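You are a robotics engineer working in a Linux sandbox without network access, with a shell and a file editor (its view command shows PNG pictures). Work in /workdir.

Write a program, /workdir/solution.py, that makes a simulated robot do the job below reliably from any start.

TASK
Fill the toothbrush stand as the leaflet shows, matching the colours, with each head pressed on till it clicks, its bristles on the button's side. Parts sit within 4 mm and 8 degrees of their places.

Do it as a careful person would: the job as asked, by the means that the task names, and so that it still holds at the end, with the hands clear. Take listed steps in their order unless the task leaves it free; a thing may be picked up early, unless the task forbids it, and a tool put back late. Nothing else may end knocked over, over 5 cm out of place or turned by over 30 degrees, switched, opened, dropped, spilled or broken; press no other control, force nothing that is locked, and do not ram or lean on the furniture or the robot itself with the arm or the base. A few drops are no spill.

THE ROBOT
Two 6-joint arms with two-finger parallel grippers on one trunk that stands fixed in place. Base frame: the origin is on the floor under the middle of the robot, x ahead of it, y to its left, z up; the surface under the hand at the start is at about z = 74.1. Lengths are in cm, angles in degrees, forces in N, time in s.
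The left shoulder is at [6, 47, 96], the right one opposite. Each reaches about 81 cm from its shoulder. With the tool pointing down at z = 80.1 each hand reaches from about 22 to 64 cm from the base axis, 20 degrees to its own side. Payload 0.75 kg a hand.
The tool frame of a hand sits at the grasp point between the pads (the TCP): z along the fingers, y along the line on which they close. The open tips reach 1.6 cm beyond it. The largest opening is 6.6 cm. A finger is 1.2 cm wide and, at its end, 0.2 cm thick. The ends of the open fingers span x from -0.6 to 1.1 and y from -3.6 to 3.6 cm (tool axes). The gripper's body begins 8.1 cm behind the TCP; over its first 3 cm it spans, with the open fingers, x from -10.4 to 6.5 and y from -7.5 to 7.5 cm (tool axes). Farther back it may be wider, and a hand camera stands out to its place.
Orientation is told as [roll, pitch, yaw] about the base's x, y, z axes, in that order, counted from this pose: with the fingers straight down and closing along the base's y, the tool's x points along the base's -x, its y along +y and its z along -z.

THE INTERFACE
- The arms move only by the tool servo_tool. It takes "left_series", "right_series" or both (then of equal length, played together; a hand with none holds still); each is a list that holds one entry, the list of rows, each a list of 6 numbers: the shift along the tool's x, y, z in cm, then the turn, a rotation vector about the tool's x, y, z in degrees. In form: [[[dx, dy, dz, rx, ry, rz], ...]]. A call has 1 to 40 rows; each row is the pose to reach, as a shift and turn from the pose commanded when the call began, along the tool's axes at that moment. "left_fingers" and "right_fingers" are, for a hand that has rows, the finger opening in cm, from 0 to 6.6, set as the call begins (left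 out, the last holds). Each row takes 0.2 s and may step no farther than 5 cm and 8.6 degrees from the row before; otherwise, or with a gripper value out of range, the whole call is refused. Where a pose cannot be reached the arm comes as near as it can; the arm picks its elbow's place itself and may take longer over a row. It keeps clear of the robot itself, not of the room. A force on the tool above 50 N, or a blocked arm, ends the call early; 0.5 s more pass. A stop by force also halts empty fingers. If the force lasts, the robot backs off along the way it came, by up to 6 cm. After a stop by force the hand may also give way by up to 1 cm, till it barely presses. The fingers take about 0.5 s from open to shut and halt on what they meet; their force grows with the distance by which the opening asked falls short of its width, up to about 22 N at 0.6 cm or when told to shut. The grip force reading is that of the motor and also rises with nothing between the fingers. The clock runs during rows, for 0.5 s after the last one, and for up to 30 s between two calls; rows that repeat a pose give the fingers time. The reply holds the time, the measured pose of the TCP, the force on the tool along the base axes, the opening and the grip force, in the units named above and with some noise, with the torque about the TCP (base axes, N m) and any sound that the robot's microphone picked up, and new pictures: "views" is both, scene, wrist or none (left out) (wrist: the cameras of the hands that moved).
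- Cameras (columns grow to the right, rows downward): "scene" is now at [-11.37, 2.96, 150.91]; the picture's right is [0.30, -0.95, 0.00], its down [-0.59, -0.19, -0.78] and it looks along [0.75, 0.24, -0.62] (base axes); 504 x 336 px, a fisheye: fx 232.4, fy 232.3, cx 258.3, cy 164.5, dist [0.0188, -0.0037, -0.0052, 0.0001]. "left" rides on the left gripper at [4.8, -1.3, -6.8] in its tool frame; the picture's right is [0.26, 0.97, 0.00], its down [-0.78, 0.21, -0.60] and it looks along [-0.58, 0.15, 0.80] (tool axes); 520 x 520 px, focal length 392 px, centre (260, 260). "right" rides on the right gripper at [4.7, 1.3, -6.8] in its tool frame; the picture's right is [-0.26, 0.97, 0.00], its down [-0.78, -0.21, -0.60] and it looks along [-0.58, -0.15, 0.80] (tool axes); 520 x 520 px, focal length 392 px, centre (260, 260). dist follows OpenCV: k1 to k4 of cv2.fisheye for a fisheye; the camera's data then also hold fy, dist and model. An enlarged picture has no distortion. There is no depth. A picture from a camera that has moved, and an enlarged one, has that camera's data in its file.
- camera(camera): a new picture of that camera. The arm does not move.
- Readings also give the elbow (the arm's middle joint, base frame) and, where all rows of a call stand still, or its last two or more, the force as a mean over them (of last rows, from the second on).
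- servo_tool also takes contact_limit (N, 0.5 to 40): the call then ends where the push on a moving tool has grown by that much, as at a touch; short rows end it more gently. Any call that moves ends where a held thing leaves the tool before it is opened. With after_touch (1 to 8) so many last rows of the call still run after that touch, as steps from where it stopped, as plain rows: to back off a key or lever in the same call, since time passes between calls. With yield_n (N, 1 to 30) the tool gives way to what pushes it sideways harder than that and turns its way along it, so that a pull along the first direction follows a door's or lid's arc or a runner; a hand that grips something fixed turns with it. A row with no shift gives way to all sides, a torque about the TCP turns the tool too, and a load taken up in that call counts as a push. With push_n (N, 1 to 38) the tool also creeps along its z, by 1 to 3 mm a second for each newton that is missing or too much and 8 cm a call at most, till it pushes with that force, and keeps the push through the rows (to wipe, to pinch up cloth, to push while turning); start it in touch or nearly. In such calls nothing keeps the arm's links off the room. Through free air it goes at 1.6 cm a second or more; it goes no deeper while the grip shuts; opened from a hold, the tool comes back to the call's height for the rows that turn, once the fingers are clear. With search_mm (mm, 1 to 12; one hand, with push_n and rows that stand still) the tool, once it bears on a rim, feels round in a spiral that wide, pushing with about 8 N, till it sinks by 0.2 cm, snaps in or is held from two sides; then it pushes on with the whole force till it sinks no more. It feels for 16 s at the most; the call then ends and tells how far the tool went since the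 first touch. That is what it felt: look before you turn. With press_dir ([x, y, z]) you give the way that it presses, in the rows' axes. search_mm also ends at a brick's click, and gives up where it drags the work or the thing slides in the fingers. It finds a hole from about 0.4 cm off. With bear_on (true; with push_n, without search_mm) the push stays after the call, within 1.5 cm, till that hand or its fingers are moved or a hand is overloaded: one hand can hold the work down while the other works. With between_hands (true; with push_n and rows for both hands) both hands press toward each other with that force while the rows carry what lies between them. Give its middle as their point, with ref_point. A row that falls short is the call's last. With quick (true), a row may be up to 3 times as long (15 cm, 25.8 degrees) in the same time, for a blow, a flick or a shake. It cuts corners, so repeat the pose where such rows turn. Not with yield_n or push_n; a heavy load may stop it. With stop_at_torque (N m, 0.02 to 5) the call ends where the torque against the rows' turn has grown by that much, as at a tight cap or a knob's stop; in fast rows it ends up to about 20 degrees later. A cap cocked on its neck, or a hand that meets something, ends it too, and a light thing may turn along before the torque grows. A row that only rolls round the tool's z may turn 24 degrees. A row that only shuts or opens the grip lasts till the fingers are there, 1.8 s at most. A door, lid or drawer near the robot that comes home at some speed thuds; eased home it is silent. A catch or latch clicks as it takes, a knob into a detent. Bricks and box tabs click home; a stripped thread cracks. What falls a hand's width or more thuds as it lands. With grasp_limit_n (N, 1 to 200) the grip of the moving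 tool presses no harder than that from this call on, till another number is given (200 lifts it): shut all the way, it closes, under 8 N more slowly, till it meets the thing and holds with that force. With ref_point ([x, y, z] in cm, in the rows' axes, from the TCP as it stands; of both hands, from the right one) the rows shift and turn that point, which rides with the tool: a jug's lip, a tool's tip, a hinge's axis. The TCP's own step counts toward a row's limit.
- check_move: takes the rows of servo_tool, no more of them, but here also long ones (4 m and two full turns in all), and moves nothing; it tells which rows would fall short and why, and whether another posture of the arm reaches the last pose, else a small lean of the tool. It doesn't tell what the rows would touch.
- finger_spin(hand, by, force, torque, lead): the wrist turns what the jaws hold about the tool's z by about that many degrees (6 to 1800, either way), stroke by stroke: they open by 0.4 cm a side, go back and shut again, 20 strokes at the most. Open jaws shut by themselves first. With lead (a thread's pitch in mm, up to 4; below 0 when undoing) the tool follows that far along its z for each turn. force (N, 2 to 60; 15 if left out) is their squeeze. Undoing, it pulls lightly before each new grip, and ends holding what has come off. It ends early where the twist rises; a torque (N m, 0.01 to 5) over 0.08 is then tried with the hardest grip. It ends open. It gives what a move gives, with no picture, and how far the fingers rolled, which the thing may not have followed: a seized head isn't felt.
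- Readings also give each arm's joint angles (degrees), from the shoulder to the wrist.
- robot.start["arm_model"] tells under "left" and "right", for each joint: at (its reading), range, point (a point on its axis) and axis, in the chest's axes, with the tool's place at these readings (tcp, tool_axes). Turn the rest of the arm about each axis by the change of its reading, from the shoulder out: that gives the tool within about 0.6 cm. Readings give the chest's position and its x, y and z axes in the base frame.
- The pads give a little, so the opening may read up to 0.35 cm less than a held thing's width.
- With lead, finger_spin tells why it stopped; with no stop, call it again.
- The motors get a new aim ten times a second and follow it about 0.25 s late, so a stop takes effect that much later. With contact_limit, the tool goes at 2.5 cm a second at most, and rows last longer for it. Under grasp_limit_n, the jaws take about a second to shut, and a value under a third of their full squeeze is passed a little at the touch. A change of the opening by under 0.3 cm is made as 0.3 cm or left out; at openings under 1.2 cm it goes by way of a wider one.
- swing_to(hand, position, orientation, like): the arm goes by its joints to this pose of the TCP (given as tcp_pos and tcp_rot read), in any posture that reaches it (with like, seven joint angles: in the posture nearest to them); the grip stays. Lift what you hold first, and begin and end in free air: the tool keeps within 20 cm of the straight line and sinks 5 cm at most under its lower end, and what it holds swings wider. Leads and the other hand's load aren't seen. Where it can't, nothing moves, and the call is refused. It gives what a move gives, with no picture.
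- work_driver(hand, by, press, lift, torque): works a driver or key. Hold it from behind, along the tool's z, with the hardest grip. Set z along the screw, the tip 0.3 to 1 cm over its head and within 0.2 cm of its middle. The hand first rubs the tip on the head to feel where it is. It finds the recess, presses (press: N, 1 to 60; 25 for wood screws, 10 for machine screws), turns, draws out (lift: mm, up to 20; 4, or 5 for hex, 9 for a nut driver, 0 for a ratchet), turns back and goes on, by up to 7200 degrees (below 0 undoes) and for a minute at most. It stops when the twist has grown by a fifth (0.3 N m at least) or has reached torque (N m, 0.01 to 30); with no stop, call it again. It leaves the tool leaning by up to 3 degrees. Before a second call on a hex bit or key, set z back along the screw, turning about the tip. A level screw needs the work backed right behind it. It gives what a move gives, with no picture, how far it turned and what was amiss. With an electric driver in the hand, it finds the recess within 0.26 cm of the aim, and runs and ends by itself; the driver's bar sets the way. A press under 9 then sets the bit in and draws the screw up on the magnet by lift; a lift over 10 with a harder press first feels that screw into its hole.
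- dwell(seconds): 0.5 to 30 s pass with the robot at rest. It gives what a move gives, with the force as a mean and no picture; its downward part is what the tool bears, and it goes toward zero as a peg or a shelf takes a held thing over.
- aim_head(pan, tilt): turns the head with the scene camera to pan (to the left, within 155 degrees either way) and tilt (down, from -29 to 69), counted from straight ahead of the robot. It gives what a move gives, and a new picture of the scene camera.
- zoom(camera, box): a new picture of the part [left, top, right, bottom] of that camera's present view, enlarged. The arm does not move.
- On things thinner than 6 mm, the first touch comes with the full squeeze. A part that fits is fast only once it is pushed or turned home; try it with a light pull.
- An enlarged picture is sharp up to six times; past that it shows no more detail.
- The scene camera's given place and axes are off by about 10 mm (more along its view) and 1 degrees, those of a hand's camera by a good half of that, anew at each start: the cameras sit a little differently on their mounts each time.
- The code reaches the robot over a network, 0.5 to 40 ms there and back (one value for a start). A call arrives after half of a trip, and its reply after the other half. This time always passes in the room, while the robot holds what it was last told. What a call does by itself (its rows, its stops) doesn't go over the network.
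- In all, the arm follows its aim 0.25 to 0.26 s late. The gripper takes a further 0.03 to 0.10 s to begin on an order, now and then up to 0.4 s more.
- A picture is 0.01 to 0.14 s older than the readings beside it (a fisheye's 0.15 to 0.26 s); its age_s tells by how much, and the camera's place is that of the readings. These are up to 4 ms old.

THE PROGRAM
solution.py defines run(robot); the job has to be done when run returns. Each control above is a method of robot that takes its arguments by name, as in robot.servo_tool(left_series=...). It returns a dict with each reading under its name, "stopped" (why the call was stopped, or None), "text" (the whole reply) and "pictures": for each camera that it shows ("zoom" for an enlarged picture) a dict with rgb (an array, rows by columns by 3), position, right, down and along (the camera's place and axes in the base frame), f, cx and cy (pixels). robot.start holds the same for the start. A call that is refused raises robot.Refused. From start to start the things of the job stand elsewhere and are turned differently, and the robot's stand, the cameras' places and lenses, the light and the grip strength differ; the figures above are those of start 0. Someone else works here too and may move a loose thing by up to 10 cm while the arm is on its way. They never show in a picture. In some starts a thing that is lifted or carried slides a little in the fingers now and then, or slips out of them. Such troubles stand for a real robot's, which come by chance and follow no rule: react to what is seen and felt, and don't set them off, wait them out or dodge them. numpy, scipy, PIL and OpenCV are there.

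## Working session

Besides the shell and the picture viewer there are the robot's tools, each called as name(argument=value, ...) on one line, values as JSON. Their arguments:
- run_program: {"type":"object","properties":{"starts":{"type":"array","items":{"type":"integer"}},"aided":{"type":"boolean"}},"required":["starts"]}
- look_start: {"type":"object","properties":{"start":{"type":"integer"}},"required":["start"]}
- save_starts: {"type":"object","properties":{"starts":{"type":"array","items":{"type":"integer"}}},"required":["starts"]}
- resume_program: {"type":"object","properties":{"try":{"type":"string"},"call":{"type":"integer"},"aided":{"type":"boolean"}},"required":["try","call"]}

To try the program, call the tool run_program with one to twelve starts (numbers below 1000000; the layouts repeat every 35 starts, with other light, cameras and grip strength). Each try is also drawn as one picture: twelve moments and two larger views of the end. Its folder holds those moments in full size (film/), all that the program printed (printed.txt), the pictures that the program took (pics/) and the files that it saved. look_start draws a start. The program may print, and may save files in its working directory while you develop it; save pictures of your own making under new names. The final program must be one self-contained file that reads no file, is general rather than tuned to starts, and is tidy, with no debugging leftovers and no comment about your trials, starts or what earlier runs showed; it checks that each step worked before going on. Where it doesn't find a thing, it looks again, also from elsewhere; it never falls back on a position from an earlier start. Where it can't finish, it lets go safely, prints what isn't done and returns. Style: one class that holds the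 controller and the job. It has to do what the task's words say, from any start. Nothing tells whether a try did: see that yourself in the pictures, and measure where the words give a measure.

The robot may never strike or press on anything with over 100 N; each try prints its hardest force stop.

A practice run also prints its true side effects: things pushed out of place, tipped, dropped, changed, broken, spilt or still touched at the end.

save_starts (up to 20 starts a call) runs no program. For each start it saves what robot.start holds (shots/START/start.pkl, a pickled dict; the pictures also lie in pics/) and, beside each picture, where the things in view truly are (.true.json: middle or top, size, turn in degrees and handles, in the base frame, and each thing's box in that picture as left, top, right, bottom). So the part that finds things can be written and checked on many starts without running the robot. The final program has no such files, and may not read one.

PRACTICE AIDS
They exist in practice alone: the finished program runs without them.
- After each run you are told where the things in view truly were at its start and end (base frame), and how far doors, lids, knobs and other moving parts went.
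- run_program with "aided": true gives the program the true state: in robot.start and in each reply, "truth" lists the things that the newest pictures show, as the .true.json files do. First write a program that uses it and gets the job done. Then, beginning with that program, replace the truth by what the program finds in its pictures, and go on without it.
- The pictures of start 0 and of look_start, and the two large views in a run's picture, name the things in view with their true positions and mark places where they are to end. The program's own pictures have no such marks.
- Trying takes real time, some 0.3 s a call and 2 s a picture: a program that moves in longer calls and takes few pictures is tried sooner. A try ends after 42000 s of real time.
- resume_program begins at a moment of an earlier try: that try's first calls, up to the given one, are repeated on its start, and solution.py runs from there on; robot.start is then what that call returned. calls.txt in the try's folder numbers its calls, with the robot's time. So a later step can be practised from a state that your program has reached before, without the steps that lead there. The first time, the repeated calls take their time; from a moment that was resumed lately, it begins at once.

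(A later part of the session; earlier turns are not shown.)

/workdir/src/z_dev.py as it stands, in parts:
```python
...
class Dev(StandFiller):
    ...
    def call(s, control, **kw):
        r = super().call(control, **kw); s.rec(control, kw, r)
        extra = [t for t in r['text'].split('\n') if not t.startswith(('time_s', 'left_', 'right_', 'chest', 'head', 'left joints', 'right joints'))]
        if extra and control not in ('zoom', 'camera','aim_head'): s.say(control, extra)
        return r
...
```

```bash
cd /workdir && for s in 1 13; do echo == $s; grep -n "CARRY head" runs/018_start$s/dev.txt | head -3; awk '/CARRY head/{c++} c>=1 && c<=2' runs/018_start$s/dev.txt | cut -c1-170 | head -110; done
```

```text
== 1
257:#694 1146s CARRY head right cost 0.8 grip h2.9 tilt 8 from [ 34.71 -27.67  73.88] tilt 0.1 yaw -8
281:#742 1211s CARRY head right cost 0.1 grip h3.1 tilt 30 from [38.3   5.01 73.9 ] tilt 0.3 yaw -5
304:#790 1281s CARRY head right cost 1.1 grip h4.0 tilt 23 from [38.87 10.16 73.85] tilt 0.2 yaw -6
#694 1146s CARRY head right cost 0.8 grip h2.9 tilt 8 from [ 34.71 -27.67  73.88] tilt 0.1 yaw -8
#698 1154s   measure head 3 d [-0.02 -0.   -0.08 -0.12  0.24  1.75] e0.63 c0.99 s2.4
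#699 1160s     creep [-0.24 -0.19 -0.09 -0.15 -0.09  0.35] [-1.9, -1.0, 1.7]
#702 1160s   measure head 3 d [ 0.    0.   -0.   -0.01 -0.16  0.94] e0.58 c0.94 s1.6
#703 1162s     creep [-0.14 -0.06  0.01 -0.02 -0.11  0.16] [0.3, -0.8, 1.2]
#704 1164s   width 1.35 200 29.0
#708 1166s   measure head 3 d [ 0.    0.05  0.03  0.93 -0.1   0.25] e0.62 c0.98 s1.0
#708 1166s  put 1 [44.75 -8.92 87.68] tilt 0.2 yaw -6
#712 1173s   measure head 3 d [-0.01  0.01  0.02 -0.4   0.15  0.27] e0.66 c0.98 s1.3
#713 1176s     line_up [ 0.1  -0.13  2.04] [-0.2 -0.1  0.2] [-0.3, 0.1, 1.3]
#714 1180s     line_up [-0.08 -0.01  2.28] [-0.4 -0.   0.2] [1.4, 0.9, 1.6]
#715 1184s     line_up [-0.    0.03  2.42] [-0.5 -0.   0.1] [0.0, -0.3, 1.8]
#716 1186s     lower [0.04 0.09 1.62] [-0.4 -0.1  0.2] [-0.1, -0.8, 1.2]
#717 1187s     lower [0.01 0.08 1.12] [-0.2 -0.2  0.2] [1.3, 1.3, 4.7]
#718 1189s     lower [0.07 0.06 0.74] [0.  0.  0.1] [-0.5, 0.1, 5.0]
#719 1190s     press_home [0.1  0.08 0.43] [ 0.2 -0.2  0. ] [1.6, 2.3, 9.3]
#720 1191s     press_home [0.11 0.12 0.31] [ 0.7 -0.4 -0.1] [1.7, 1.6, 13.7]
#721 1192s     press_home [ 0.03 -0.03  0.31] [ 0.3 -0.3 -0.1] [-3.0, -1.2, 12.2]
#722 1193s     press_home [0.09 0.03 0.24] [ 0.2 -0.5 -0.1] [-1.7, -2.5, 14.2]
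#723 1194s servo_tool ['heard: snap']
#723 1194s     press_home [ 0.1   0.13 -0.11] [ 0.4 -0.3 -0.1] [1.2, -1.0, 16.3]
#724 1196s     press_home [-0.02  0.02  0.13] [-0.1  0.2 -0. ] [-2.4, -2.0, -1.9]
#729 1202s   measure head 3 d [-0.02 -0.06 -0.18  0.13 -0.07 -2.25] e0.62 c1.00 s2.6
#729 1202s  SITS head True [-0.04 -0.04 -0.05  0.04  0.15 -2.25]
#742 1211s CARRY head right cost 0.1 grip h3.1 tilt 30 from [38.3   5.01 73.9 ] tilt 0.3 yaw -5
#747 1226s   measure head 3 d [ 0.01  0.06 -0.07  0.52 -0.27 -5.27] e0.53 c0.99 s2.0
#748 1230s     creep [ 0.09  0.06 -0.08 -0.07  0.15 -0.22] [-2.8, -4.7, 1.3]
#751 1230s   measure head 3 d [ 0.02 -0.01 -0.01  0.09  0.02 -1.99] e0.55 c0.94 s1.8
#752 1232s     creep [ 0.03 -0.06  0.01  0.02  0.08 -0.05] [-1.6, -4.5, 0.6]
#753 1234s   width 1.30 200 28.9
#757 1237s   measure head 3 d [-0.01 -0.   -0.01 -0.07  0.36  4.13] e0.57 c0.96 s1.1
#757 1237s  put 2 [ 44.1  -15.33  87.66] tilt 0.2 yaw -4
#761 1243s   measure head 3 d [-0.    0.01  0.01  0.11  0.14  1.97] e0.66 c0.90 s1.3
#762 1246s     line_up [ 0.09 -0.06  2.39] [0.1 0.  0.2] [1.1, 0.0, 1.4]
#763 1250s     line_up [-0.02 -0.07  2.16] [-0.2  0.1  0.1] [-0.4, 0.5, 0.8]
#764 1254s     line_up [-0.05  0.08  2.48] [-0.1  0.3 -0.1] [0.6, 1.1, 1.2]
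#765 1258s     line_up [ 0.05 -0.05  2.33] [-0.4  0.2 -0.2] [0.7, -0.6, 1.9]
#766 1259s     lower [ 0.06 -0.01  1.61] [-0.4  0.2 -0.2] [0.0, 0.6, 1.6]
#767 1261s     lower [0.12 0.04 1.15] [-0.1 -0.1 -0.1] [0.6, -0.5, 3.2]
#768 1262s     lower [0.04 0.09 0.7 ] [-0.  -0.2 -0.1] [0.0, 0.0, 4.7]
#769 1263s     press_home [0.1  0.28 0.49] [ 0.7 -0.6 -0. ] [-0.4, -0.9, 7.3]
#770 1264s     press_home [0.09 0.15 0.25] [ 0.5 -0.3  0. ] [-0.5, -0.9, 9.1]
#771 1266s servo_tool ['heard: snap']
#771 1266s     press_home [ 0.06  0.03 -0.06] [0.3 0.  0.1] [-1.6, 0.2, 9.5]
#772 1267s     press_home [-0.09  0.24 -0.02] [ 0.1 -0.3  0.4] [1.5, 0.0, -0.4]
#777 1272s   measure head 3 d [ 0.07 -0.27 -0.06  0.37  0.34 -3.38] e0.64 c1.00 s2.1
#777 1272s  SITS head True [-0.04 -0.04 -0.08  0.45  0.08 -2.97]
== 13
239:#672 1076s CARRY head right cost 1.0 grip h3.9 tilt 15 from [ 35.79 -20.93  74.49] tilt 0.2 yaw -2
288:#759 1231s CARRY head right cost 0.2 grip h2.9 tilt 18 from [ 50.63 -22.98  74.46] tilt 0.2 yaw -61
314:#809 1302s CARRY head right cost 0.3 grip h2.8 tilt 8 from [ 35.61 -26.19  74.49] tilt 0.3 yaw -4
#672 1076s CARRY head right cost 1.0 grip h3.9 tilt 15 from [ 35.79 -20.93  74.49] tilt 0.2 yaw -2
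#676 1088s   measure head 3 d [ 0.    0.01 -0.03  0.09  0.01 -1.22] e0.60 c0.86 s3.0
#677 1093s     creep [ 0.08  0.15  0.26  0.13 -0.    0.01] [-0.6, -1.2, 0.2]
#680 1093s   measure head 3 d [ 0.    0.01  0.   -0.32 -0.06  1.34] e0.63 c0.96 s2.4
#681 1095s     creep [-0.24 -0.24 -0.23  0.26 -0.27  0.26] [-1.4, -1.3, 1.6]
#682 1097s   width 1.08 200 27.1
#686 1100s   measure head 3 d [-0.15  0.04  0.07  0.66  2.63  3.14] e0.70 c0.92 s1.1
#686 1100s  put 1 [43.87 -1.27 87.81] tilt 0.1 yaw -3
#690 1106s   measure head 3 d [-0.16  0.01  0.02 -1.12  2.84 -1.98] e0.74 c0.99 s1.4
#691 1109s     line_up [-0.07 -0.02  1.33] [-0.5  0.5  0.1] [5.5, 6.1, 2.0]
#692 1114s     line_up [-0.01 -0.08  2.67] [-0.8  0.3  0. ] [3.8, 5.1, 1.0]
#693 1118s     line_up [0.   0.   2.18] [-0.7  0.3  0.1] [3.6, 5.1, 0.9]
#694 1119s     lower [ 0.   -0.01  1.5 ] [-0.7  0.4  0.1] [3.8, 4.4, 1.0]
#695 1121s     lower [0.06 0.09 1.23] [-0.2  0.1 -0.1] [4.0, 5.7, 4.6]
#696 1122s     lower [0.1  0.13 1.18] [ 0.1 -0.2 -0.1] [3.7, 4.5, 6.0]
#700 1125s   measure head 3 d [-0.14 -0.05 -0.    0.11  2.47  0.23] e0.71 c0.99 s1.4
#701 1128s     line_up [-0.07 -0.02  1.98] [-0.2  0.3  0.1] [1.2, 2.2, 0.9]
#702 1132s     line_up [-0.05 -0.1   1.62] [-0.7  0.3 -0.3] [3.6, 4.7, 0.8]
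#703 1136s     line_up [0.02 0.01 2.82] [-0.6  0.4 -0.1] [3.8, 5.9, 1.5]
#704 1140s     line_up [0.08 0.06 2.33] [-0.4  0.4  0.3] [3.6, 3.8, 0.8]
#705 1144s     line_up [-0.07 -0.03  1.94] [-0.8  0.6 -0.3] [5.5, 7.1, 0.6]
#706 1148s     line_up [-0.04 -0.06  1.96] [-0.8  0.6 -0.2] [4.6, 5.5, -0.1]
#707 1152s     line_up [0.04 0.02 2.3 ] [-0.9  0.5 -0.1] [4.9, 6.5, 0.5]
#708 1154s     lower [ 0.04 -0.04  1.59] [-0.9  0.5 -0.3] [5.5, 6.4, 0.5]
#709 1156s     lower [-0.02  0.14  1.31] [-0.2  0.3  0.1] [4.1, 3.1, 1.9]
#710 1157s     lower [0.1  0.1  1.22] [0.1 0.3 0. ] [4.2, 5.9, 6.0]
#714 1159s   measure head 3 d [-0.13  0.04 -0.03  0.06  2.28 -0.42] e0.72 c1.00 s1.4
#715 1162s     line_up [-0.08 -0.03  1.94] [-0.4  0.3 -0.1] [3.4, 4.9, 2.2]
#716 1167s     line_up [-0.01 -0.02  1.96] [-0.4  0.3 -0.1] [4.4, 4.0, 0.6]
#717 1171s     line_up [-0.04 -0.09  1.82] [-0.9  0.6 -0. ] [5.9, 6.9, 1.1]
#718 1175s     line_up [ 0.01 -0.01  2.27] [-0.9  0.6 -0.1] [6.5, 6.7, 0.7]
#719 1176s     lower [ 0.01 -0.02  1.47] [-1.   0.7 -0.2] [4.4, 5.1, 0.0]
#720 1178s     lower [0.07 0.11 1.27] [-0.4  0.4  0. ] [5.6, 6.1, 2.7]
#721 1180s     lower [0.07 0.1  1.18] [0.  0.  0.1] [5.0, 5.2, 5.2]
#725 1182s   measure head 3 d [-0.05 -0.04  0.01 -2.73  0.74 -2.95] e0.62 c0.99 s1.4
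#726 1185s     line_up [-0.09 -0.14  1.32] [-0.6  0.6 -0.1] [5.2, 6.8, 2.3]
#727 1190s     line_up [-0.07  0.09  2.67] [-0.7  0.4  0.1] [2.3, 2.8, 0.6]
#728 1194s     line_up [-0.   -0.07  1.97] [-0.9  0.5 -0. ] [5.0, 5.1, 0.6]
#729 1198s     line_up [-0.01 -0.03  2.09] [-0.6  0.6  0. ] [4.6, 4.4, 0.3]
#730 1199s     lower [ 0.05 -0.01  1.69] [-0.6  0.5 -0.1] [-0.7, -0.1, -0.7]
#731 1200s     lower [0.07 0.05 1.3 ] [-0.4  0.5 -0.2] [4.2, 3.4, 1.7]
#732 1202s     lower [0.14 0.17 1.2 ] [ 0.2  0.1 -0. ] [4.4, 4.5, 7.0]
#733 1204s TROUBLE RuntimeError: the head does not go into its place
#734 1206s  put None [ 50.29 -23.11  74.47] tilt 0.0 yaw -62
#738 1212s   measure head 3 d [-0.1   0.02  0.05  3.9   1.72  4.65] e0.66 c0.94 s0.8
#739 1216s     line_up [-0.09 -0.09  0.33] [-0.1 -0.2  0. ] [0.7, 0.3, 0.7]
#740 1217s     lower [-0.1  -0.1   0.13] [-0.2 -0.3  0.5] [-2.5, -1.1, 1.1]
#741 1218s     lower [0.29 0.15 0.06] [ 0.2 -0.2  0.4] [-5.0, -2.1, 3.8]
#746 1224s   measure head 3 d [ 0.04  0.03 -0.08 -0.36  0.26  0.27] e0.68 c0.93 s1.8
#759 1231s CARRY head right cost 0.2 grip h2.9 tilt 18 from [ 50.63 -22.98  74.46] tilt 0.2 yaw -61
#763 1243s   measure head 3 d [ 0.01  0.01  0.   -0.    0.03 -0.79] e0.65 c0.96 s2.1
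#764 1249s     creep [-0.06  0.02  0.01  0.01 -0.01 -0.18] [-2.8, -0.9, 1.2]
#767 1249s   measure head 3 d [-0.04 -0.02  0.01  0.48 -0.17  0.75] e0.69 c0.99 s1.2
#768 1251s     creep [-0.24  0.19 -0.04 -0.08 -0.58 -0.54] [-1.7, -1.2, 0.8]
#769 1253s   width 1.27 200 26.5
#773 1256s   measure head 3 d [ 0.02  0.04 -0.08 -2.07 -0.64 -2.42] e0.63 c0.97 s0.6
#773 1256s  put 1 [43.87 -1.27 87.8 ] tilt 0.3 yaw -2
#777 1262s   measure head 3 d [ 0.04 -0.04  0.08  1.   -0.86  0.57] e0.67 c0.98 s1.3
#778 1265s     line_up [-0.1  -0.06  1.78] [-0.3  0.3 -0. ] [1.8, 1.3, 1.9]
#779 1270s     line_up [ 0.03 -0.    2.51] [-0.2  0.3  0. ] [0.2, -0.2, 1.2]
#780 1272s     lower [-0.   -0.04  1.35] [-0.3  0.4 -0.1] [0.7, 1.1, 1.4]
#781 1273s     lower [0.09 0.16 1.09] [ 0.4  0.2 -0.3] [2.0, 2.8, 6.6]
#782 1275s     lower [0.06 0.16 0.51] [ 0.5  0.2 -0.3] [3.6, 4.0, 10.3]
#783 1276s     press_home [0.12 0.1  0.48] [ 0.4 -0.4  0. ] [3.3, 3.3, 10.3]
#784 1277s     press_home [0.1  0.09 0.44] [ 0.4 -0.5  0.1] [-1.3, -1.1, 11.4]
#785 1278s     press_home [0.13 0.1  0.44] [ 0.5 -0.6  0.1] [-0.2, -0.2, 12.3]
#786 1279s     press_home [0.04 0.08 0.35] [ 0.6 -0.3  0. ] [2.4, 3.2, 17.3]
#787 1280s     press_home [-0.02  0.04  0.34] [ 0.4 -0.2 -0. ] [-1.9, -3.0, 15.9]
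#788 1282s     press_home [0.13 0.17 0.35] [ 0.6 -0.2 -0. ] [-3.8, -3.9, 16.7]
#789 1283s     press_home [0.12 0.2  0.26] [ 0.4 -0.3 -0.3] [-0.6, -3.1, 21.6]
#790 1284s servo_tool ['heard: snap']
#790 1284s     press_home [ 0.1   0.1  -0.14] [ 0.2 -0.3 -0.3] [1.3, 0.8, 21.1]
#791 1287s     press_home [0.11 0.07 0.07] [ 0.2 -0.2 -0.2] [2.3, 1.5, -1.2]
#796 1293s   measure head 3 d [-0.04  0.   -0.14 -0.23  0.2   0.23] e0.66 c0.95 s2.6
#796 1293s  SITS head True [ 0.07  0.08 -0.07 -0.01  0.02  0.02]
```

```bash
cd /workdir && cat > tools/heads.py <<'EOF'
import sys,re,glob
for d in sys.argv[1:]:
    a,b=d.split('_'); L=open('/workdir/runs/%03d_start%s/dev.txt'%(int(a),b)).read().split('\n'); on=False; out=''
    print('==',d)
    for l in L:
        if 'CARRY' in l:
            if out: print(out)
            on='CARRY head' in l; out=re.sub(r' from.*tilt',' t',l).replace('CARRY head','') if on else ''
        elif on:
            m=re.findall(r'\[([^\]]*)\]',l)
            if ' lower ' in l or 'press_home' in l: out+=' %s%.2f/%.0f'%('p' if 'press' in l else '',float(m[0].split()[2]),float(m[2].split(',')[2]))
            elif 'heard' in l or 'servo_tool' in l: out+=' <'+m[0][:60]+'>' if m else l[:80]
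            elif 'measure' in l: out+=' M'+('!' if 'NONE' in l else '')
            elif 'SITS' in l: out+=' SITS '+l.split('head')[1]
            elif 'TROUBLE' in l: out+=' TROUBLE '+l.split(':')[1][-30:]
            elif ' put ' in l: out+=' put'+l.split('put')[1].split()[0]
    if out: print(out)
EOF
python3 tools/heads.py 18_1 18_2 18_4 18_5 | cut -c1-700
```

```text
== 18_1
#694 1146s  right cost 0.8 grip h2.9 tilt 8 t 0.1 yaw -8 M M M put1 M 1.62/1 1.12/5 0.74/5 p0.43/9 p0.31/14 p0.31/12 p0.24/14 <'heard: snap'> p-0.11/16 p0.13/-2 M SITS  True [-0.04 -0.04 -0.05  0.04  0.15 -2.25]
#742 1211s  right cost 0.1 grip h3.1 tilt 30 t 0.3 yaw -5 M M M put2 M 1.61/2 1.15/3 0.70/5 p0.49/7 p0.25/9 <'heard: snap'> p-0.06/10 p-0.02/-0 M SITS  True [-0.04 -0.04 -0.08  0.45  0.08 -2.97]
#790 1281s  right cost 1.1 grip h4.0 tilt 23 t 0.2 yaw -6 M M M put0 M 1.73/2 1.22/4 0.60/7 p0.52/7 p0.41/10 p0.39/10 p0.35/13 <'heard: snap'> p-0.03/14 p-0.01/-2 M SITS  False [-0.03 -0.05 -0.05  0.24  0.05 -7.36] TROUBLE  the head does not sit right
#839 1351s  left cost 0.0 grip h3.1 tilt 33 t 0.2 yaw -12 M M M put0 M 2.13/6 2.10/12 M 2.12/7 2.11/10 M 2.09/5 2.07/10 M 2.10/2 2.06/9 TROUBLE ead does not go into its place putNone M <"left hand out of reach, approached as far as the arm can: r>
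== 18_2
#755 1284s  right cost 0.6 grip h2.9 tilt 8 t 0.3 yaw 6 M M M putNone M 0.11/2 0.09/6 M
#794 1333s  right cost 0.6 grip h2.8 tilt 0 t 0.3 yaw 6 M M M putNone M 0.16/0 0.14/9 M
#876 1434s  right cost 0.2 grip h3.1 tilt 30 t 0.2 yaw 8 M M M put1 <'stops so far: 1', 'stopped in row 6 (right hand): the arm w> M putNone <'stops so far: 1'> M <'stops so far: 1'> <'stops so far: 1'> <'stops so far: 1'> 1.26/19 <'stops so far: 1'> M <'stops so far: 1'> <'stops so far: 1'> 0.21/1 <'stops so far: 1'> 0.03/2 <'stops so far: 1'> <'stops so far: 1'> M <'stops so far: 1'> <'stops so far: 1'> <'stops so far: 1'> <'stops so far: 1'> <'stops so far: 1'> <'stops so far: 1'> <'stops so far: 1'> <'stops so far: 1'> <'stops so far: 1'>
#936 1535s  right cost 0.1 grip h3.1 tilt 25 t 0.2 yaw 18 <'stops so far: 1'> <'stops so far: 1'> M <'stops so far: 1'> M <'stops so far: 1'> <'stops so far: 1'> <'stops so far: 1'> M put1 <'stops so far: 1'> M <'stops so far: 1'> <'stops so far: 1'> <'stops so far: 1'> 1.80/2 <'stops so far: 1'> 0.98/1 <'stops so far: 1'> 0.24/2 <'stops so far: 1'> p-0.07/2 <'stops so far: 1'> p-0.08/6 <'stops so far: 1'> p-0.07/10 <'stops so far: 1'> p-0.08/13 <'stops so far: 1'> p-0.10/14 <'stops so far: 1'> p-0.06/16 <'stops so far: 1'> p-0.07/20 <'stops so far: 1'> p-0.10/22 <'stops so far: 1'> p-0.09/21 <'stops so far: 1'> p-0.08/23 <'stops so far: 1'> p-0.08/27 <'stops so far: 1'> p-0.10/28 <'stops so
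== 18_4
#783 1277s  right cost 0.9 grip h4.0 tilt 15 t 0.3 yaw -8 M M M put1 M 1.51/2 1.25/3 1.17/6 M 1.69/0 1.29/4 1.22/7 M 1.86/2 1.27/3 1.22/4 M 1.35/0 1.28/4 1.20/5 TROUBLE ead does not go into its place putNone M 0.29/1 -0.02/7 M
#868 1421s  right cost 0.4 grip h3.0 tilt 18 t 0.5 yaw -39 M M M put1 M 1.80/0 1.28/4 0.89/7 p0.62/7 p0.55/10 p0.52/12 p0.51/13 p0.43/16 p0.41/17 p0.43/20 <'heard: snap'> p-0.03/20 p0.03/-3 M SITS  True [-0.04 -0.04 -0.09  0.02  0.35 -2.52]
#921 1502s  right cost 0.7 grip h3.1 tilt 38 t 0.2 yaw -3 M M M put2 <'stops so far: 1, the hardest at 50 N', 'stopped in row 4 (r> M putNone <'stops so far: 1, the hardest at 50 N'> M <'stops so far: 1, the hardest at 50 N'> <'stops so far: 1, the hardest at 50 N'> 0.26/3 <'stops so far: 1, the hardest at 50 N'> 0.26/4 <'stops so far: 1, the hardest at 50 N'> <'stops so far: 1, the hardest at 50 N'> M! M
== 18_5
#729 1162s  right cost 0.6 grip h2.9 tilt 8 t 0.2 yaw -8 M M M put1 M 1.56/0 1.22/2 1.05/9 p1.04/10 p0.78/7 p0.50/10 p0.45/13 p0.39/17 p0.37/20 p0.30/23 p0.28/21 p0.28/23 <'heard: snap'> p-0.14/24 p0.76/-2 M SITS  True [ 0.01  0.1  -0.06 -0.09  0.08  0.06]
#783 1238s  right cost 0.4 grip h3.1 tilt 38 t 0.1 yaw -9 M M M put2 M 1.62/2 1.25/5 0.89/6 p0.51/10 p0.51/12 p0.47/14 p0.44/16 p0.39/19 p0.35/20 p0.31/21 <'heard: snap'> p-0.09/22 p-0.04/-0 M SITS  True [ 0.01 -0.   -0.1   0.41  0.12 -3.12]
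#835 1316s  left cost 0.2 grip h3.0 tilt 15 t 0.0 yaw -10 M M M put0 M 1.79/1 1.32/3 1.17/5 M 2.63/23 M 2.56/18 M 2.54/17 2.52/20 TROUBLE ead does not go into its place putNone <'heard: snap', 'stops so far: 1, the hardest at 53 N', 'stop>
```

```bash
cd /workdir && sed -i "s/'chest', 'head', 'left joints'/'chest', 'head ', 'stops so far', 'left joints'/" src/z_dev.py && for s in 1 2 4 5 6 9 10 11 12 13; do sed -i -E "/servo_tool \['stops so far[^']*'\]$/d; s/'stops so far[^']*', //" runs/018_start$s/dev.txt; echo == $s; grep -E "TROUBLE|stopped|out of reach|thud|SITS.*False|Error" runs/018_start$s/dev.txt | cut -c1-210 | sed 's/TROUBLE RuntimeError://' ; done
```

```text
== 1
#582 977s  the blue ring is not where it was
#825 1340s  SITS head False [-0.03 -0.05 -0.05  0.24  0.05 -7.36]
#825 1340s  the head does not sit right
#892 1451s  the head does not go into its place
#898 1460s servo_tool ["left hand out of reach, approached as far as the arm can: row 8 (row 8: the arm can't take that pose from this posture; short by 0.8 cm and 3.0 degrees)"]
    raise RuntimeError(f'the {part.name} does not go into its place')
RuntimeError: the head does not go into its place
    def recover(s,arm): s.say('TROUBLE',traceback.format_exc().split('\n')[-2]); super().recover(arm)
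    raise RuntimeError(f"the {arm.name} arm stopped early ({reply['stopped'] or 'out of reach'})")
RuntimeError: the left arm stopped early (out of reach)
== 2
#260 516s  SITS tube False [-0.05  0.09  0.03  0.02  0.2   8.83]
#260 516s  the tube does not sit right
#305 581s  SITS tube False [ 0.01  0.14  0.04  0.18  0.09 -6.83]
#305 581s  the tube does not sit right
#599 1054s  the green ring is not where it was
#892 1462s servo_tool ['stopped in row 6 (right hand): the arm was blocked; the commanded pose is now the measured one']
#892 1462s  the right arm stopped early (stopped in row 6 (right hand): the arm was blocked; the commanded pose is now the measured one)
#1078 1767s  the head does not go into its place
    raise RuntimeError(f'the {part.name} does not go into its place')
RuntimeError: the head does not go into its place
    def recover(s,arm): s.say('TROUBLE',traceback.format_exc().split('\n')[-2]); super().recover(arm)
    raise RuntimeError(f'the {part.name} is not to be made out in the fingers')
RuntimeError: the head is not to be made out in the fingers
== 4
#585 992s  the fingers missed the green ring
#842 1396s  the head does not go into its place
#937 1531s servo_tool ['stopped in row 4 (right hand): the force on the tool passed its limit at 50 N (the readings are from after the stop); the commanded pose is now the measured one']
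#937 1531s  the right arm stopped early (stopped in row 4 (right hand): the force on the tool passed its limit at 50 N (the readings are from after the stop); the commanded pose is now the 
    raise RuntimeError(f"the {arm.name} arm stopped early ({reply['stopped'] or 'out of reach'})")
RuntimeError: the right arm stopped early (stopped in row 4 (right hand): the force on the tool passed its limit at 50 N (the readings are from after the stop); the commanded pose is now the measured one)
    def recover(s,arm): s.say('TROUBLE',traceback.format_exc().split('\n')[-2]); super().recover(arm)
    raise RuntimeError(f'the {part.name} is not where it was')
RuntimeError: the head is not where it was
== 5
#661 1056s  the yellow ring is not where it was
#897 1456s  the head does not go into its place
#899 1461s servo_tool ['heard: snap', 'stopped in row 19 (left hand): the force on the tool passed its limit at 53 N (the readings are from after the stop); the commanded pose is now the measured one']
    raise RuntimeError(f'the {part.name} does not go into its place')
RuntimeError: the head does not go into its place
    def recover(s,arm): s.say('TROUBLE',traceback.format_exc().split('\n')[-2]); super().recover(arm)
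    raise RuntimeError(f"the {arm.name} arm stopped early ({reply['stopped'] or 'out of reach'})")
RuntimeError: the left arm stopped early (stopped in row 19 (left hand): the force on the tool passed its limit at 53 N (the readings are from after the stop); the commanded pose is now the measured one)
== 6
#281 519s  SITS floss False [-0.18 -0.29 -0.2  -0.45 -0.01  2.04]
#281 519s  the floss does not sit right
#830 1331s  the head does not go into its place
    raise RuntimeError(f'the {part.name} does not go into its place')
RuntimeError: the head does not go into its place
    def recover(s,arm): s.say('TROUBLE',traceback.format_exc().split('\n')[-2]); super().recover(arm)
    raise RuntimeError(f'the {part.name} is not to be made out in the fingers')
RuntimeError: the head is not to be made out in the fingers
== 9
#692 1089s servo_tool ['stopped in row 6 (left hand): the force on the tool passed its limit at 50 N (the readings are from after the stop); the commanded pose is now the measured one']
#692 1089s  the left arm stopped early (stopped in row 6 (left hand): the force on the tool passed its limit at 50 N (the readings are from after the stop); the commanded pose is now the me
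#867 1362s  the head does not go into its place
#1031 1596s  the head does not go into its place
#1198 1842s  the head does not go into its place
#1365 2088s  the head does not go into its place
#1373 2104s servo_tool ['stopped in row 8 (left hand): the arm was blocked; the commanded pose is now the measured one']
    raise RuntimeError(f'the {part.name} does not go into its place')
RuntimeError: the head does not go into its place
    def recover(s,arm): s.say('TROUBLE',traceback.format_exc().split('\n')[-2]); super().recover(arm)
    raise RuntimeError(f"the {arm.name} arm stopped early ({reply['stopped'] or 'out of reach'})")
RuntimeError: the left arm stopped early (stopped in row 8 (left hand): the arm was blocked; the commanded pose is now the measured one)
== 10
#717 1204s  the head does not go into its place
#960 1545s  the cover is not where it was
#989 1610s  the cover is not where it was
#1018 1668s  the cover is not where it was
#1048 1736s  the cover is not where it was
#1078 1804s  the cover is not where it was
#1107 1867s  the cover is not where it was
#1149 1940s  the cover is not to be made out in the fingers
    raise RuntimeError(f'the {part.name} is not to be made out in the fingers')
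RuntimeError: the cover is not to be made out in the fingers
    def recover(s,arm): s.say('TROUBLE',traceback.format_exc().split('\n')[-2]); super().recover(arm)
    raise RuntimeError(f'the {part.name} is not to be made out in the fingers')
RuntimeError: the cover is not to be made out in the fingers
== 11
#848 1408s servo_tool ['stopped in row 16 (left hand): the held thing left the tool; the commanded pose is now the measured one']
#848 1408s  the left arm stopped early (stopped in row 16 (left hand): the held thing left the tool; the commanded pose is now the measured one)
#1021 1707s  the head does not go into its place
#1187 1954s  the head does not go into its place
#1354 2202s  the head does not go into its place
#1523 2462s  the head does not go into its place
#1681 2730s  the head does not go into its place
#1856 3015s  the head does not go into its place
#2029 3287s  the head does not go into its place
#2198 3550s  the head does not go into its place
#2369 3816s  the head does not go into its place
#2541 4090s  the head does not go into its place
#2543 4096s servo_tool ['stopped in row 22 (left hand): the held thing left the tool; the commanded pose is now the measured one']
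    raise RuntimeError(f'the {part.name} does not go into its place')
RuntimeError: the head does not go into its place
    def recover(s,arm): s.say('TROUBLE',traceback.format_exc().split('\n')[-2]); super().recover(arm)
    raise RuntimeError(f"the {arm.name} arm stopped early ({reply['stopped'] or 'out of reach'})")
RuntimeError: the left arm stopped early (stopped in row 22 (left hand): the held thing left the tool; the commanded pose is now the measured one)
== 12
#800 1260s  the head is not where it was
#862 1388s  SITS head False [ 0.05  0.11 -0.08  0.72  0.58  9.92]
#862 1388s  the head does not sit right
#1002 1599s  the head does not go into its place
#1009 1612s servo_tool ['stopped in row 11 (left hand): the force on the tool passed its limit at 50 N (the readings are from after the stop); the commanded pose is now the measured one']
    raise RuntimeError(f'the {part.name} does not go into its place')
RuntimeError: the head does not go into its place
    def recover(s,arm): s.say('TROUBLE',traceback.format_exc().split('\n')[-2]); super().recover(arm)
    raise RuntimeError(f"the {arm.name} arm stopped early ({reply['stopped'] or 'out of reach'})")
RuntimeError: the left arm stopped early (stopped in row 11 (left hand): the force on the tool passed its limit at 50 N (the readings are from after the stop); the commanded pose is now the measured one)
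== 13
#733 1204s  the head does not go into its place
```

```bash
cd /workdir && cat > tools/seg.sh <<'EOF'
#!/bin/bash
# seg.sh run_start from to
d=$(printf "/workdir/runs/%03d_start%s" ${1%_*} ${1#*_}); awk -v a=$2 -v b=$3 '{n=substr($1,2)+0} /^#/ && n>=a && n<=b' $d/dev.txt | grep -v "${4:-line_up}" | sed -E 's/ +/ /g; s/ [0-9]+s / /' | cut -c1-170
EOF
chmod +x tools/seg.sh; tools/seg.sh 18_2 755 975; echo; tools/seg.sh 18_4 921 960; echo; tools/seg.sh 18_9 670 720; cat tools/data.py | head -40; cat tools/moves.py
```

```text
#755 CARRY head right cost 0.6 grip h2.9 tilt 8 from [ 40.88 -24.85 74.44] tilt 0.3 yaw 6
#759 measure head 3 d [ 0. 0.08 0.04 0.22 -0.04 0.99] e0.59 c0.88 s2.9
#760 creep [ 0.08 0.13 -0.02 0.23 -0.21 0.09] [1.2, 0.8, 1.1]
#763 measure head 3 d [ 0.01 0.03 -0.03 -0.12 0.14 -0.15] e0.63 c0.98 s2.3
#764 creep [-0.12 0.03 -0.01 0.03 -0.15 -0.18] [-1.5, -1.3, 1.5]
#765 width 1.27 200 32.1
#769 measure head 3 d [-0.01 0.04 0.06 0.72 0.31 0.86] e0.62 c0.96 s1.5
#769 put None [ 55.32 -29.63 74.42] tilt 0.0 yaw -67
#773 measure head 3 d [ 0. 0.02 0.05 -0.33 -0.1 1.26] e0.61 c1.00 s0.8
#775 lower [-0.15 0.02 0.11] [-0.4 0.3 -0.2] [-1.4, -1.0, 2.0]
#776 lower [0.12 0.12 0.09] [ 0. 0.2 -0.2] [-6.5, -1.6, 6.5]
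#781 measure head 3 d [ 0. 0.01 -0.01 0.03 -0.12 -0.62] e0.63 c0.99 s2.2
#794 CARRY head right cost 0.6 grip h2.8 tilt 0 from [ 41.63 -29.98 74.46] tilt 0.3 yaw 6
#798 measure head 3 d [-0.03 0.1 0.09 0.05 0.08 0.35] e0.62 c0.93 s3.0
#799 creep [ 0.06 -0.16 0.05 0.39 -0.07 -0.24] [0.7, 0.2, 1.4]
#802 measure head 3 d [-0. 0.01 0.05 -0.43 -0.24 1.05] e0.62 c0.97 s1.7
#803 creep [ 0.1 -0.1 0.03 0.14 0.15 -0.3 ] [-1.4, -0.6, 2.3]
#804 width 1.23 200 31.7
#808 measure head 3 d [ 0.01 -0.01 -0.04 -0.16 -0.04 -1.36] e0.66 c0.98 s1.0
#808 put None [ 54.71 -40.31 74.42] tilt 0.0 yaw 38
#812 measure head 3 d [-0.02 0.01 0.02 -0.18 -0.13 -0.99] e0.64 c1.00 s0.8
#814 lower [-0.07 0.14 0.16] [ 0.2 0. -0. ] [1.1, 0.9, 0.4]
#815 lower [-0.06 0.14 0.14] [0.2 0. 0.1] [-3.4, -0.4, 8.9]
#820 measure head 3 d [ 0.01 0.02 -0.02 -0.23 0.08 -0.11] e0.63 c1.00 s2.3
#833 CARRY pink ring right cost 5.5 grip h2.0 tilt 45 from [ 42.26 -20.88 74.46] tilt 2.4 yaw -0
#837 measure pink ring 3 d [-0.06 0.01 0.03 1.23 -0.14 0.16] e0.50 c0.76 s2.9
#838 creep [-0.13 -0.11 -0.01 0.22 0.01 -0.1 ] [-2.3, -1.1, 1.8]
#841 measure pink ring 3 d [-0.01 -0. -0.01 0.42 -0.22 0.07] e0.57 c0.81 s2.6
#842 creep [-0.01 -0.03 -0.07 -0.02 0. -0.08] [-2.8, -3.2, 3.9]
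#843 width 1.55 200 31.7
#847 measure pink ring 3 d [ 0.09 0.34 0.09 0.57 -0.09 -0.07] e0.60 c0.91 s1.8
#847 put 1 [45.29 -4. 87.52] tilt 0.1 yaw -53
#852 measure pink ring 3 d [ 0.02 0.08 0.03 -0.16 0.01 -0.24] e0.58 c0.97 s1.2
#854 lower [-0.01 0. 2.54] [-0.1 -0.1 0.1] [-0.3, 1.1, 2.1]
#855 lower [0.08 0.04 1.64] [-0.1 -0.1 0.2] [-0.2, 0.4, 1.7]
#856 lower [ 0.03 -0.08 0.83] [-0.2 -0. 0.1] [-0.1, 1.3, 1.8]
#857 lower [0.11 0.1 0.09] [ 0.1 0.1 -0.1] [-1.2, 1.1, 4.8]
#862 measure pink ring 3 d [ 0.04 -0.13 -0.08 -0.45 -0.12 -0.27] e0.40 c0.96 s0.6
#862 SITS pink ring True [ 0.04 0.02 0.01 -0.35 -0.04 -0.39]
#876 CARRY head right cost 0.2 grip h3.1 tilt 30 from [36.2 8.15 74.42] tilt 0.2 yaw 8
#881 measure head 3 d [-0.04 -0.03 0.04 0. -0.07 -2.96] e0.60 c0.94 s1.9
#882 creep [-0.05 -0.06 0.14 0.46 0.16 -0.06] [-3.1, -4.2, 1.0]
#885 measure head 3 d [-0.02 -0.01 0.01 0.04 0.02 -2.64] e0.63 c0.99 s1.6
#886 creep [ 0.11 0.15 -0.02 0.3 0.12 -0.46] [-2.6, -4.9, 1.7]
#887 width 1.20 200 32.1
#891 measure head 3 d [ 0.08 0.07 0.04 1.1 -1.02 2.07] e0.64 c0.95 s1.1
#891 put 1 [45.28 -4. 88.6 ] tilt 0.1 yaw 8
#892 servo_tool ['stopped in row 6 (right hand): the arm was blocked; the commanded pose is now the measured one']
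#892 TROUBLE RuntimeError: the right arm stopped early (stopped in row 6 (right hand): the arm was blocked; the commanded pose is now the measured one)
#892 put None [35.35 6.71 74.42] tilt 0.0 yaw 23
#893 swing_to ['stops so far: 1']
#897 measure head 3 d [ 0.2 0.18 0.01 4.5 -5.9 7.48] e0.58 c0.96 s1.1
#900 lower [0.17 0.61 1.26] [ 0.5 -1.2 0.5] [-4.7, -6.9, 18.8]
#904 measure head 3 d [-0.12 -0.02 -0.06 -0.69 3.66 1.33] e0.56 c0.94 s1.1
#906 lower [ 0.05 -0.01 0.21] [-0.6 0.1 -0.1] [-2.7, -4.9, 1.4]
#907 lower [0.13 0.07 0.03] [-0.4 0. -0. ] [-1.5, -4.7, 2.4]
#912 measure head 3 d [ 0. -0.01 0.01 0.57 -0.01 -4.94] e0.53 c0.93 s2.0
#936 detect 7 views: head [33.88 12.47 74.5 ] tilt 0.1 yaw 9
#936 CARRY head right cost 0.1 grip h3.1 tilt 25 from [35.48 6.78 74.46] tilt 0.2 yaw 18
#941 measure head 3 d [ 0.01 0. 0.01 0.23 0.02 -0.4 ] e0.55 c0.92 s1.8
#942 creep [-0.09 0.01 -0.01 0.03 0.08 -0.04] [-1.1, -2.9, 2.1]
#945 measure head 3 d [-0.01 -0. -0.02 0.11 0.29 1.14] e0.56 c0.99 s1.6
#946 creep [ 0.05 0.01 -0.06 -0.03 -0.03 -0. ] [-3.2, -5.1, 1.2]
#947 width 1.20 200 31.8
#951 measure head 3 d [ 0.06 0.01 0.05 -0.36 -0.09 1.53] e0.67 c0.95 s1.1
#951 put 1 [45.28 -4. 88.6 ] tilt 0.1 yaw 8
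#955 measure head 3 d [ 0.02 -0.02 0. -0.5 -0.34 -5.09] e0.63 c0.97 s1.2
#958 lower [0.06 0.05 1.8 ] [ 0.2 -0. 0.2] [0.2, 1.2, 1.8]
#959 lower [-0.01 -0.1 0.98] [ 0.1 0.3 -0.1] [0.8, 0.0, 1.4]
#960 lower [ 0.02 -0.06 0.24] [ 0.1 0.3 -0.1] [-0.8, 0.6, 2.1]
#961 press_home [ 0.09 -0.11 -0.07] [-0.2 -0.1 -0. ] [0.7, 0.4, 2.3]
#962 press_home [ 0.17 0.11 -0.08] [ 0.2 -0.5 -0.2] [0.5, 0.9, 5.8]
#963 press_home [ 0.14 0.27 -0.07] [ 0.5 -0.5 0.2] [1.7, 1.1, 9.6]
#964 press_home [ 0.21 0.31 -0.08] [ 0.8 -0.9 0.3] [2.4, 1.9, 12.8]
#965 press_home [ 0.08 -0.16 -0.1 ] [ 0.1 -0.1 -0.4] [-0.6, -1.5, 14.0]
#966 press_home [ 0.25 0.17 -0.06] [ 0.6 -0.8 0.2] [1.2, 1.1, 15.8]
#967 press_home [ 0.22 0.16 -0.07] [ 0.7 -0.6 -0. ] [1.1, -0.8, 19.9]
#968 press_home [ 0.16 -0.06 -0.1 ] [ 0.2 -0.2 -0.4] [-1.2, -3.7, 21.9]
#969 press_home [ 0.14 0. -0.09] [ 0.2 -0.5 -0.1] [-1.2, -2.2, 21.2]
#970 press_home [ 0.21 0.23 -0.08] [ 0.5 -0.7 0.1] [-2.4, -4.0, 22.7]
#971 press_home [ 0.25 0.23 -0.08] [ 0.7 -0.8 -0. ] [-0.1, -2.3, 26.8]
#972 press_home [ 0.18 0.12 -0.1 ] [ 0.4 -0.5 -0.1] [0.7, -2.3, 28.1]
#973 press_home [ 0.19 0.13 -0.1 ] [ 0.4 -0.5 -0.1] [1.5, 0.5, 30.9]
#974 press_home [ 0.18 0.11 -0.11] [ 0.4 -0.5 -0.2] [-0.5, -2.7, 29.8]
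#975 press_home [ 0.19 0.16 -0.14] [ 0.5 -0.6 0.1] [1.8, 0.1, 32.8]

#921 CARRY head right cost 0.7 grip h3.1 tilt 38 from [39.66 12.26 73.9 ] tilt 0.2 yaw -3
#926 measure head 3 d [ 0.02 0.03 -0.05 0.33 -0.15 -6.1 ] e0.55 c1.00 s2.1
#927 creep [ 0.1 -0.25 0.1 0.33 0.62 -0.32] [-2.3, -6.4, 1.2]
#930 measure head 3 d [ 0.04 0.04 0.01 0.18 -0.19 -2.55] e0.56 c0.94 s1.9
#931 creep [ 0.03 0.17 0.05 0.32 0.37 -0.26] [-2.5, -7.9, 2.1]
#932 width 1.25 200 32.7
#936 measure head 3 d [ 0.25 0.36 -0.04 7.29 -8.24 24.72] e0.61 c0.89 s1.0
#936 put 2 [44.87 -8.54 87.85] tilt 0.2 yaw -5
#937 servo_tool ['stopped in row 4 (right hand): the force on the tool passed its limit at 50 N (the readings are from after the stop); the commanded pose is now the meas
#937 TROUBLE RuntimeError: the right arm stopped early (stopped in row 4 (right hand): the force on the tool passed its limit at 50 N (the readings are from after the sto
#937 put None [37.87 4.61 73.88] tilt 0.0 yaw 24
#938 swing_to ['stops so far: 1, the hardest at 50 N']
#942 measure head 3 d [ 0.96 0.42 0.01 6.66 -14.52 0.88] e0.32 c0.57 s0.9
#944 lower [-0.09 0.1 0.26] [-0.1 0.5 0.1] [-3.6, -6.0, 3.4]
#945 lower [0.01 0.2 0.26] [0.1 0.2 0.1] [-0.9, -0.6, 4.2]
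#950 measure head 3 NONE
#950 Traceback (most recent call last):
#950 cpu 149 real 2172

#676 CARRY head left cost 1.4 grip h3.0 tilt 38 from [ 42.65 -11.82 74.28] tilt 0.4 yaw 12
#681 measure head 3 d [ 0.04 0.04 0.01 -0.36 -0.18 4.11] e0.58 c0.98 s2.0
#682 creep [ 0.15 0.05 0.04 -0.31 0.48 -0.08] [-3.5, 6.0, 1.8]
#685 measure head 3 d [-0.01 -0.02 0.02 -0.03 -0.05 1.6 ] e0.57 c0.94 s1.8
#686 creep [ 0.02 -0.07 -0.07 0.18 0.65 -0.17] [-3.8, 6.4, 1.3]
#687 width 1.25 200 32.8
#691 measure head 3 d [ 0.08 -0.05 -0.02 0.2 -0.43 -0.61] e0.68 c0.90 s0.9
#691 put 1 [45.69 9.52 87.54] tilt 0.2 yaw 12
#692 servo_tool ['stopped in row 6 (left hand): the force on the tool passed its limit at 50 N (the readings are from after the stop); the commanded pose is now the measu
#692 TROUBLE RuntimeError: the left arm stopped early (stopped in row 6 (left hand): the force on the tool passed its limit at 50 N (the readings are from after the stop)
#692 put None [40.53 -9.26 74.29] tilt 0.0 yaw -1
#693 swing_to ['stops so far: 1, the hardest at 50 N']
#697 measure head 3 d [ 0.03 -0.02 -0.05 -0.04 -0.4 -2.61] e0.69 c0.93 s0.8
#699 lower [ 0. -0.35 0.34] [-0.9 -0.6 -0.6] [4.5, -6.8, 5.9]
#700 lower [-0.03 -0.35 0.16] [-1.2 -0.6 -0.9] [5.5, -10.5, 4.4]
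#705 measure head 3 d [ 0.04 0.07 -0.15 0.76 0.84 -0.17] e0.56 c0.97 s2.0
import sys,glob,pickle,json,time; sys.path.insert(0,'/workdir')
from main import *
np.set_printoptions(precision=2, suppress=True, linewidth=220)
NAMES={'toothbrush handle':'handle','marker ring':'ring','head cover':'cover','toothpaste':'tube','floss':'floss','timer':'timer','mug':'mug','new brush':'head'}
def kind_of(n):
    for k,v in NAMES.items():
        if k in n: return v,(n.split()[0] if v in('handle','ring') else None)
    return None,None
import functools
@functools.lru_cache(None)
def picmap(d):
    L=pickle.load(open(d+'/log.pkl','rb')); fs=sorted((f for f in glob.glob(d+'/pics/*.png') if '/000_' not in f),key=lambda f:int(f.split('/')[-1].split('_')[0]))
    return dict(zip([i for i,l in enumerate(L) if i and l[2]['pictures']],fs))
def picfile(d,n): return picmap(d)[n]
def fat(d,v):
    v.rgb=cv2.imread(d+'/'+v.file if hasattr(v,'file') else picfile(d,v.n))[...,::-1].copy(); return v
def load(d):
    _,st,scene,cal,sur=pickle.load(open(d+'/store.pkl','rb'))[0]; L=pickle.load(open(d+'/log.pkl','rb')); T=[]
    for l in L:
        for t in l[2].get('truth',[]):
            if not any(t['name']==u['name'] and norm(np.subtract(t['centre'],u['centre']))<.5 for u in T): T.append(t)
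    return Record(d=d,**st,scene=fat(d,scene),cal=[fat(d,v) for v in cal],sur=[fat(d,v) for v in sur],truth=[t for t in T if kind_of(t["name"])[0]])
DIRS=sorted(glob.glob('/workdir/data/start*'),key=lambda s:int(s.split('start')[-1]))
def crop(v,P,size=200,pad=1.25,pts=(),label=''):
    uv=project(v,P); c=(uv.min(0)+uv.max(0))/2; w=(uv.max(0)-uv.min(0)).max()*pad+6; k=size/w
    A=np.c_[k*np.eye(2),size/2-k*c]; im=cv2.warpAffine(v.rgb,A,(size,size),flags=cv2.INTER_CUBIC)
    for p,col in pts:
        for q in p@A[:,:2].T+A[:,2]:
            if 0<=q[0]<size-1 and 0<=q[1]<size-1: im[int(q[1]+.5),int(q[0]+.5)]=col
    for i,t in enumerate(label.split('\n')): cv2.putText(im,t,(1,10+11*i),0,.36,(255,255,0))
    return im
def sheet(ims,cols,f='/tmp/a.png'):
    ims=list(ims)+[ims[0]*0]*(-len(ims)%cols); cv2.imwrite(f,np.vstack([np.hstack(ims[i:i+cols]) for i in range(0,len(ims),cols)])[...,::-1])
def prep(D):
    top=apply(D.stand,D.size*grid((-8.5,-10),range(-12,13),[-2.7])); D.white={}
    for a in (None,'left','right'):
        c=np.vstack([sample(blur(v.rgb,2),project(v,top))[in_frame(v,project(v,top),0)] for v in [D.scene]+D.cal if v.arm==a])+1; D.white[a]=np.float32(np.median(c/c.mean(1,keepdims=True),0)/MAT_COLOUR)
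    D.views=[D.scene]+D.cal+D.sur
    for v in D.views: v.robot[1]=TRUNK[1]
    for v in D.views: v.colours=blur(v.rgb,.6)/D.white[v.arm]
"""moves.py run...: true movements of things other than the one being carried"""
import sys; sys.path.insert(0,'/workdir/tools')
from rv import *
def moves(d,dp=.25,dy=2):
    L=pickle.load(open(d+'/log.pkl','rb')); C={int(l.split()[0][1:]):' '.join(l.split('cost')[0].split()[3:-1]) for l in open(d+'/dev.txt') if l[0]=='#' and ' CARRY ' in l}
    K={}; cur=prev=''; out=[]
    for n,l in enumerate(L):
        for t in l[2].get('truth') or []:
            k,tint=kind_of(t['name']); name=(tint+' ' if tint else '')+(k or t['name']); c=np.array(t.get('centre',t.get('top',(0,0,0)))); E=K.setdefault(name,[]); new=[c,t.get('yaw',0),t.get('tilt',0),cur]
            e=min(E,key=lambda e:norm(e[0]-c)) if E else None
            if e is None or (k in('head','cover',None) and norm(e[0]-c)>1.5):
                if n>90 and name!=cur and name!=prev: out.append('#%d [%s] NEW %s %s t%s'%(n,cur,name,c,new[2]))
                E.append(new); continue
            y=(new[1]-e[1]+180)%360-180
            if name in(cur,e[3]): e[:]=new
            elif norm(e[0]-c)>dp or (abs(y)>=dy and k in(*KEYED,None)) or abs(new[2]-e[2])>2: out.append('#%d [%s] %s %s yaw%+d tilt %s'%(n,cur,name,(c-e[0]).round(1),y,new[2])); e[:]=new
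        if n in C: prev,cur=cur,C[n]
    return out,K
if __name__=='__main__':
    for a in sys.argv[1:]: o,K=moves(rundir(a)); print(a,*o,sep='\n  ')
    print(list(K))
```

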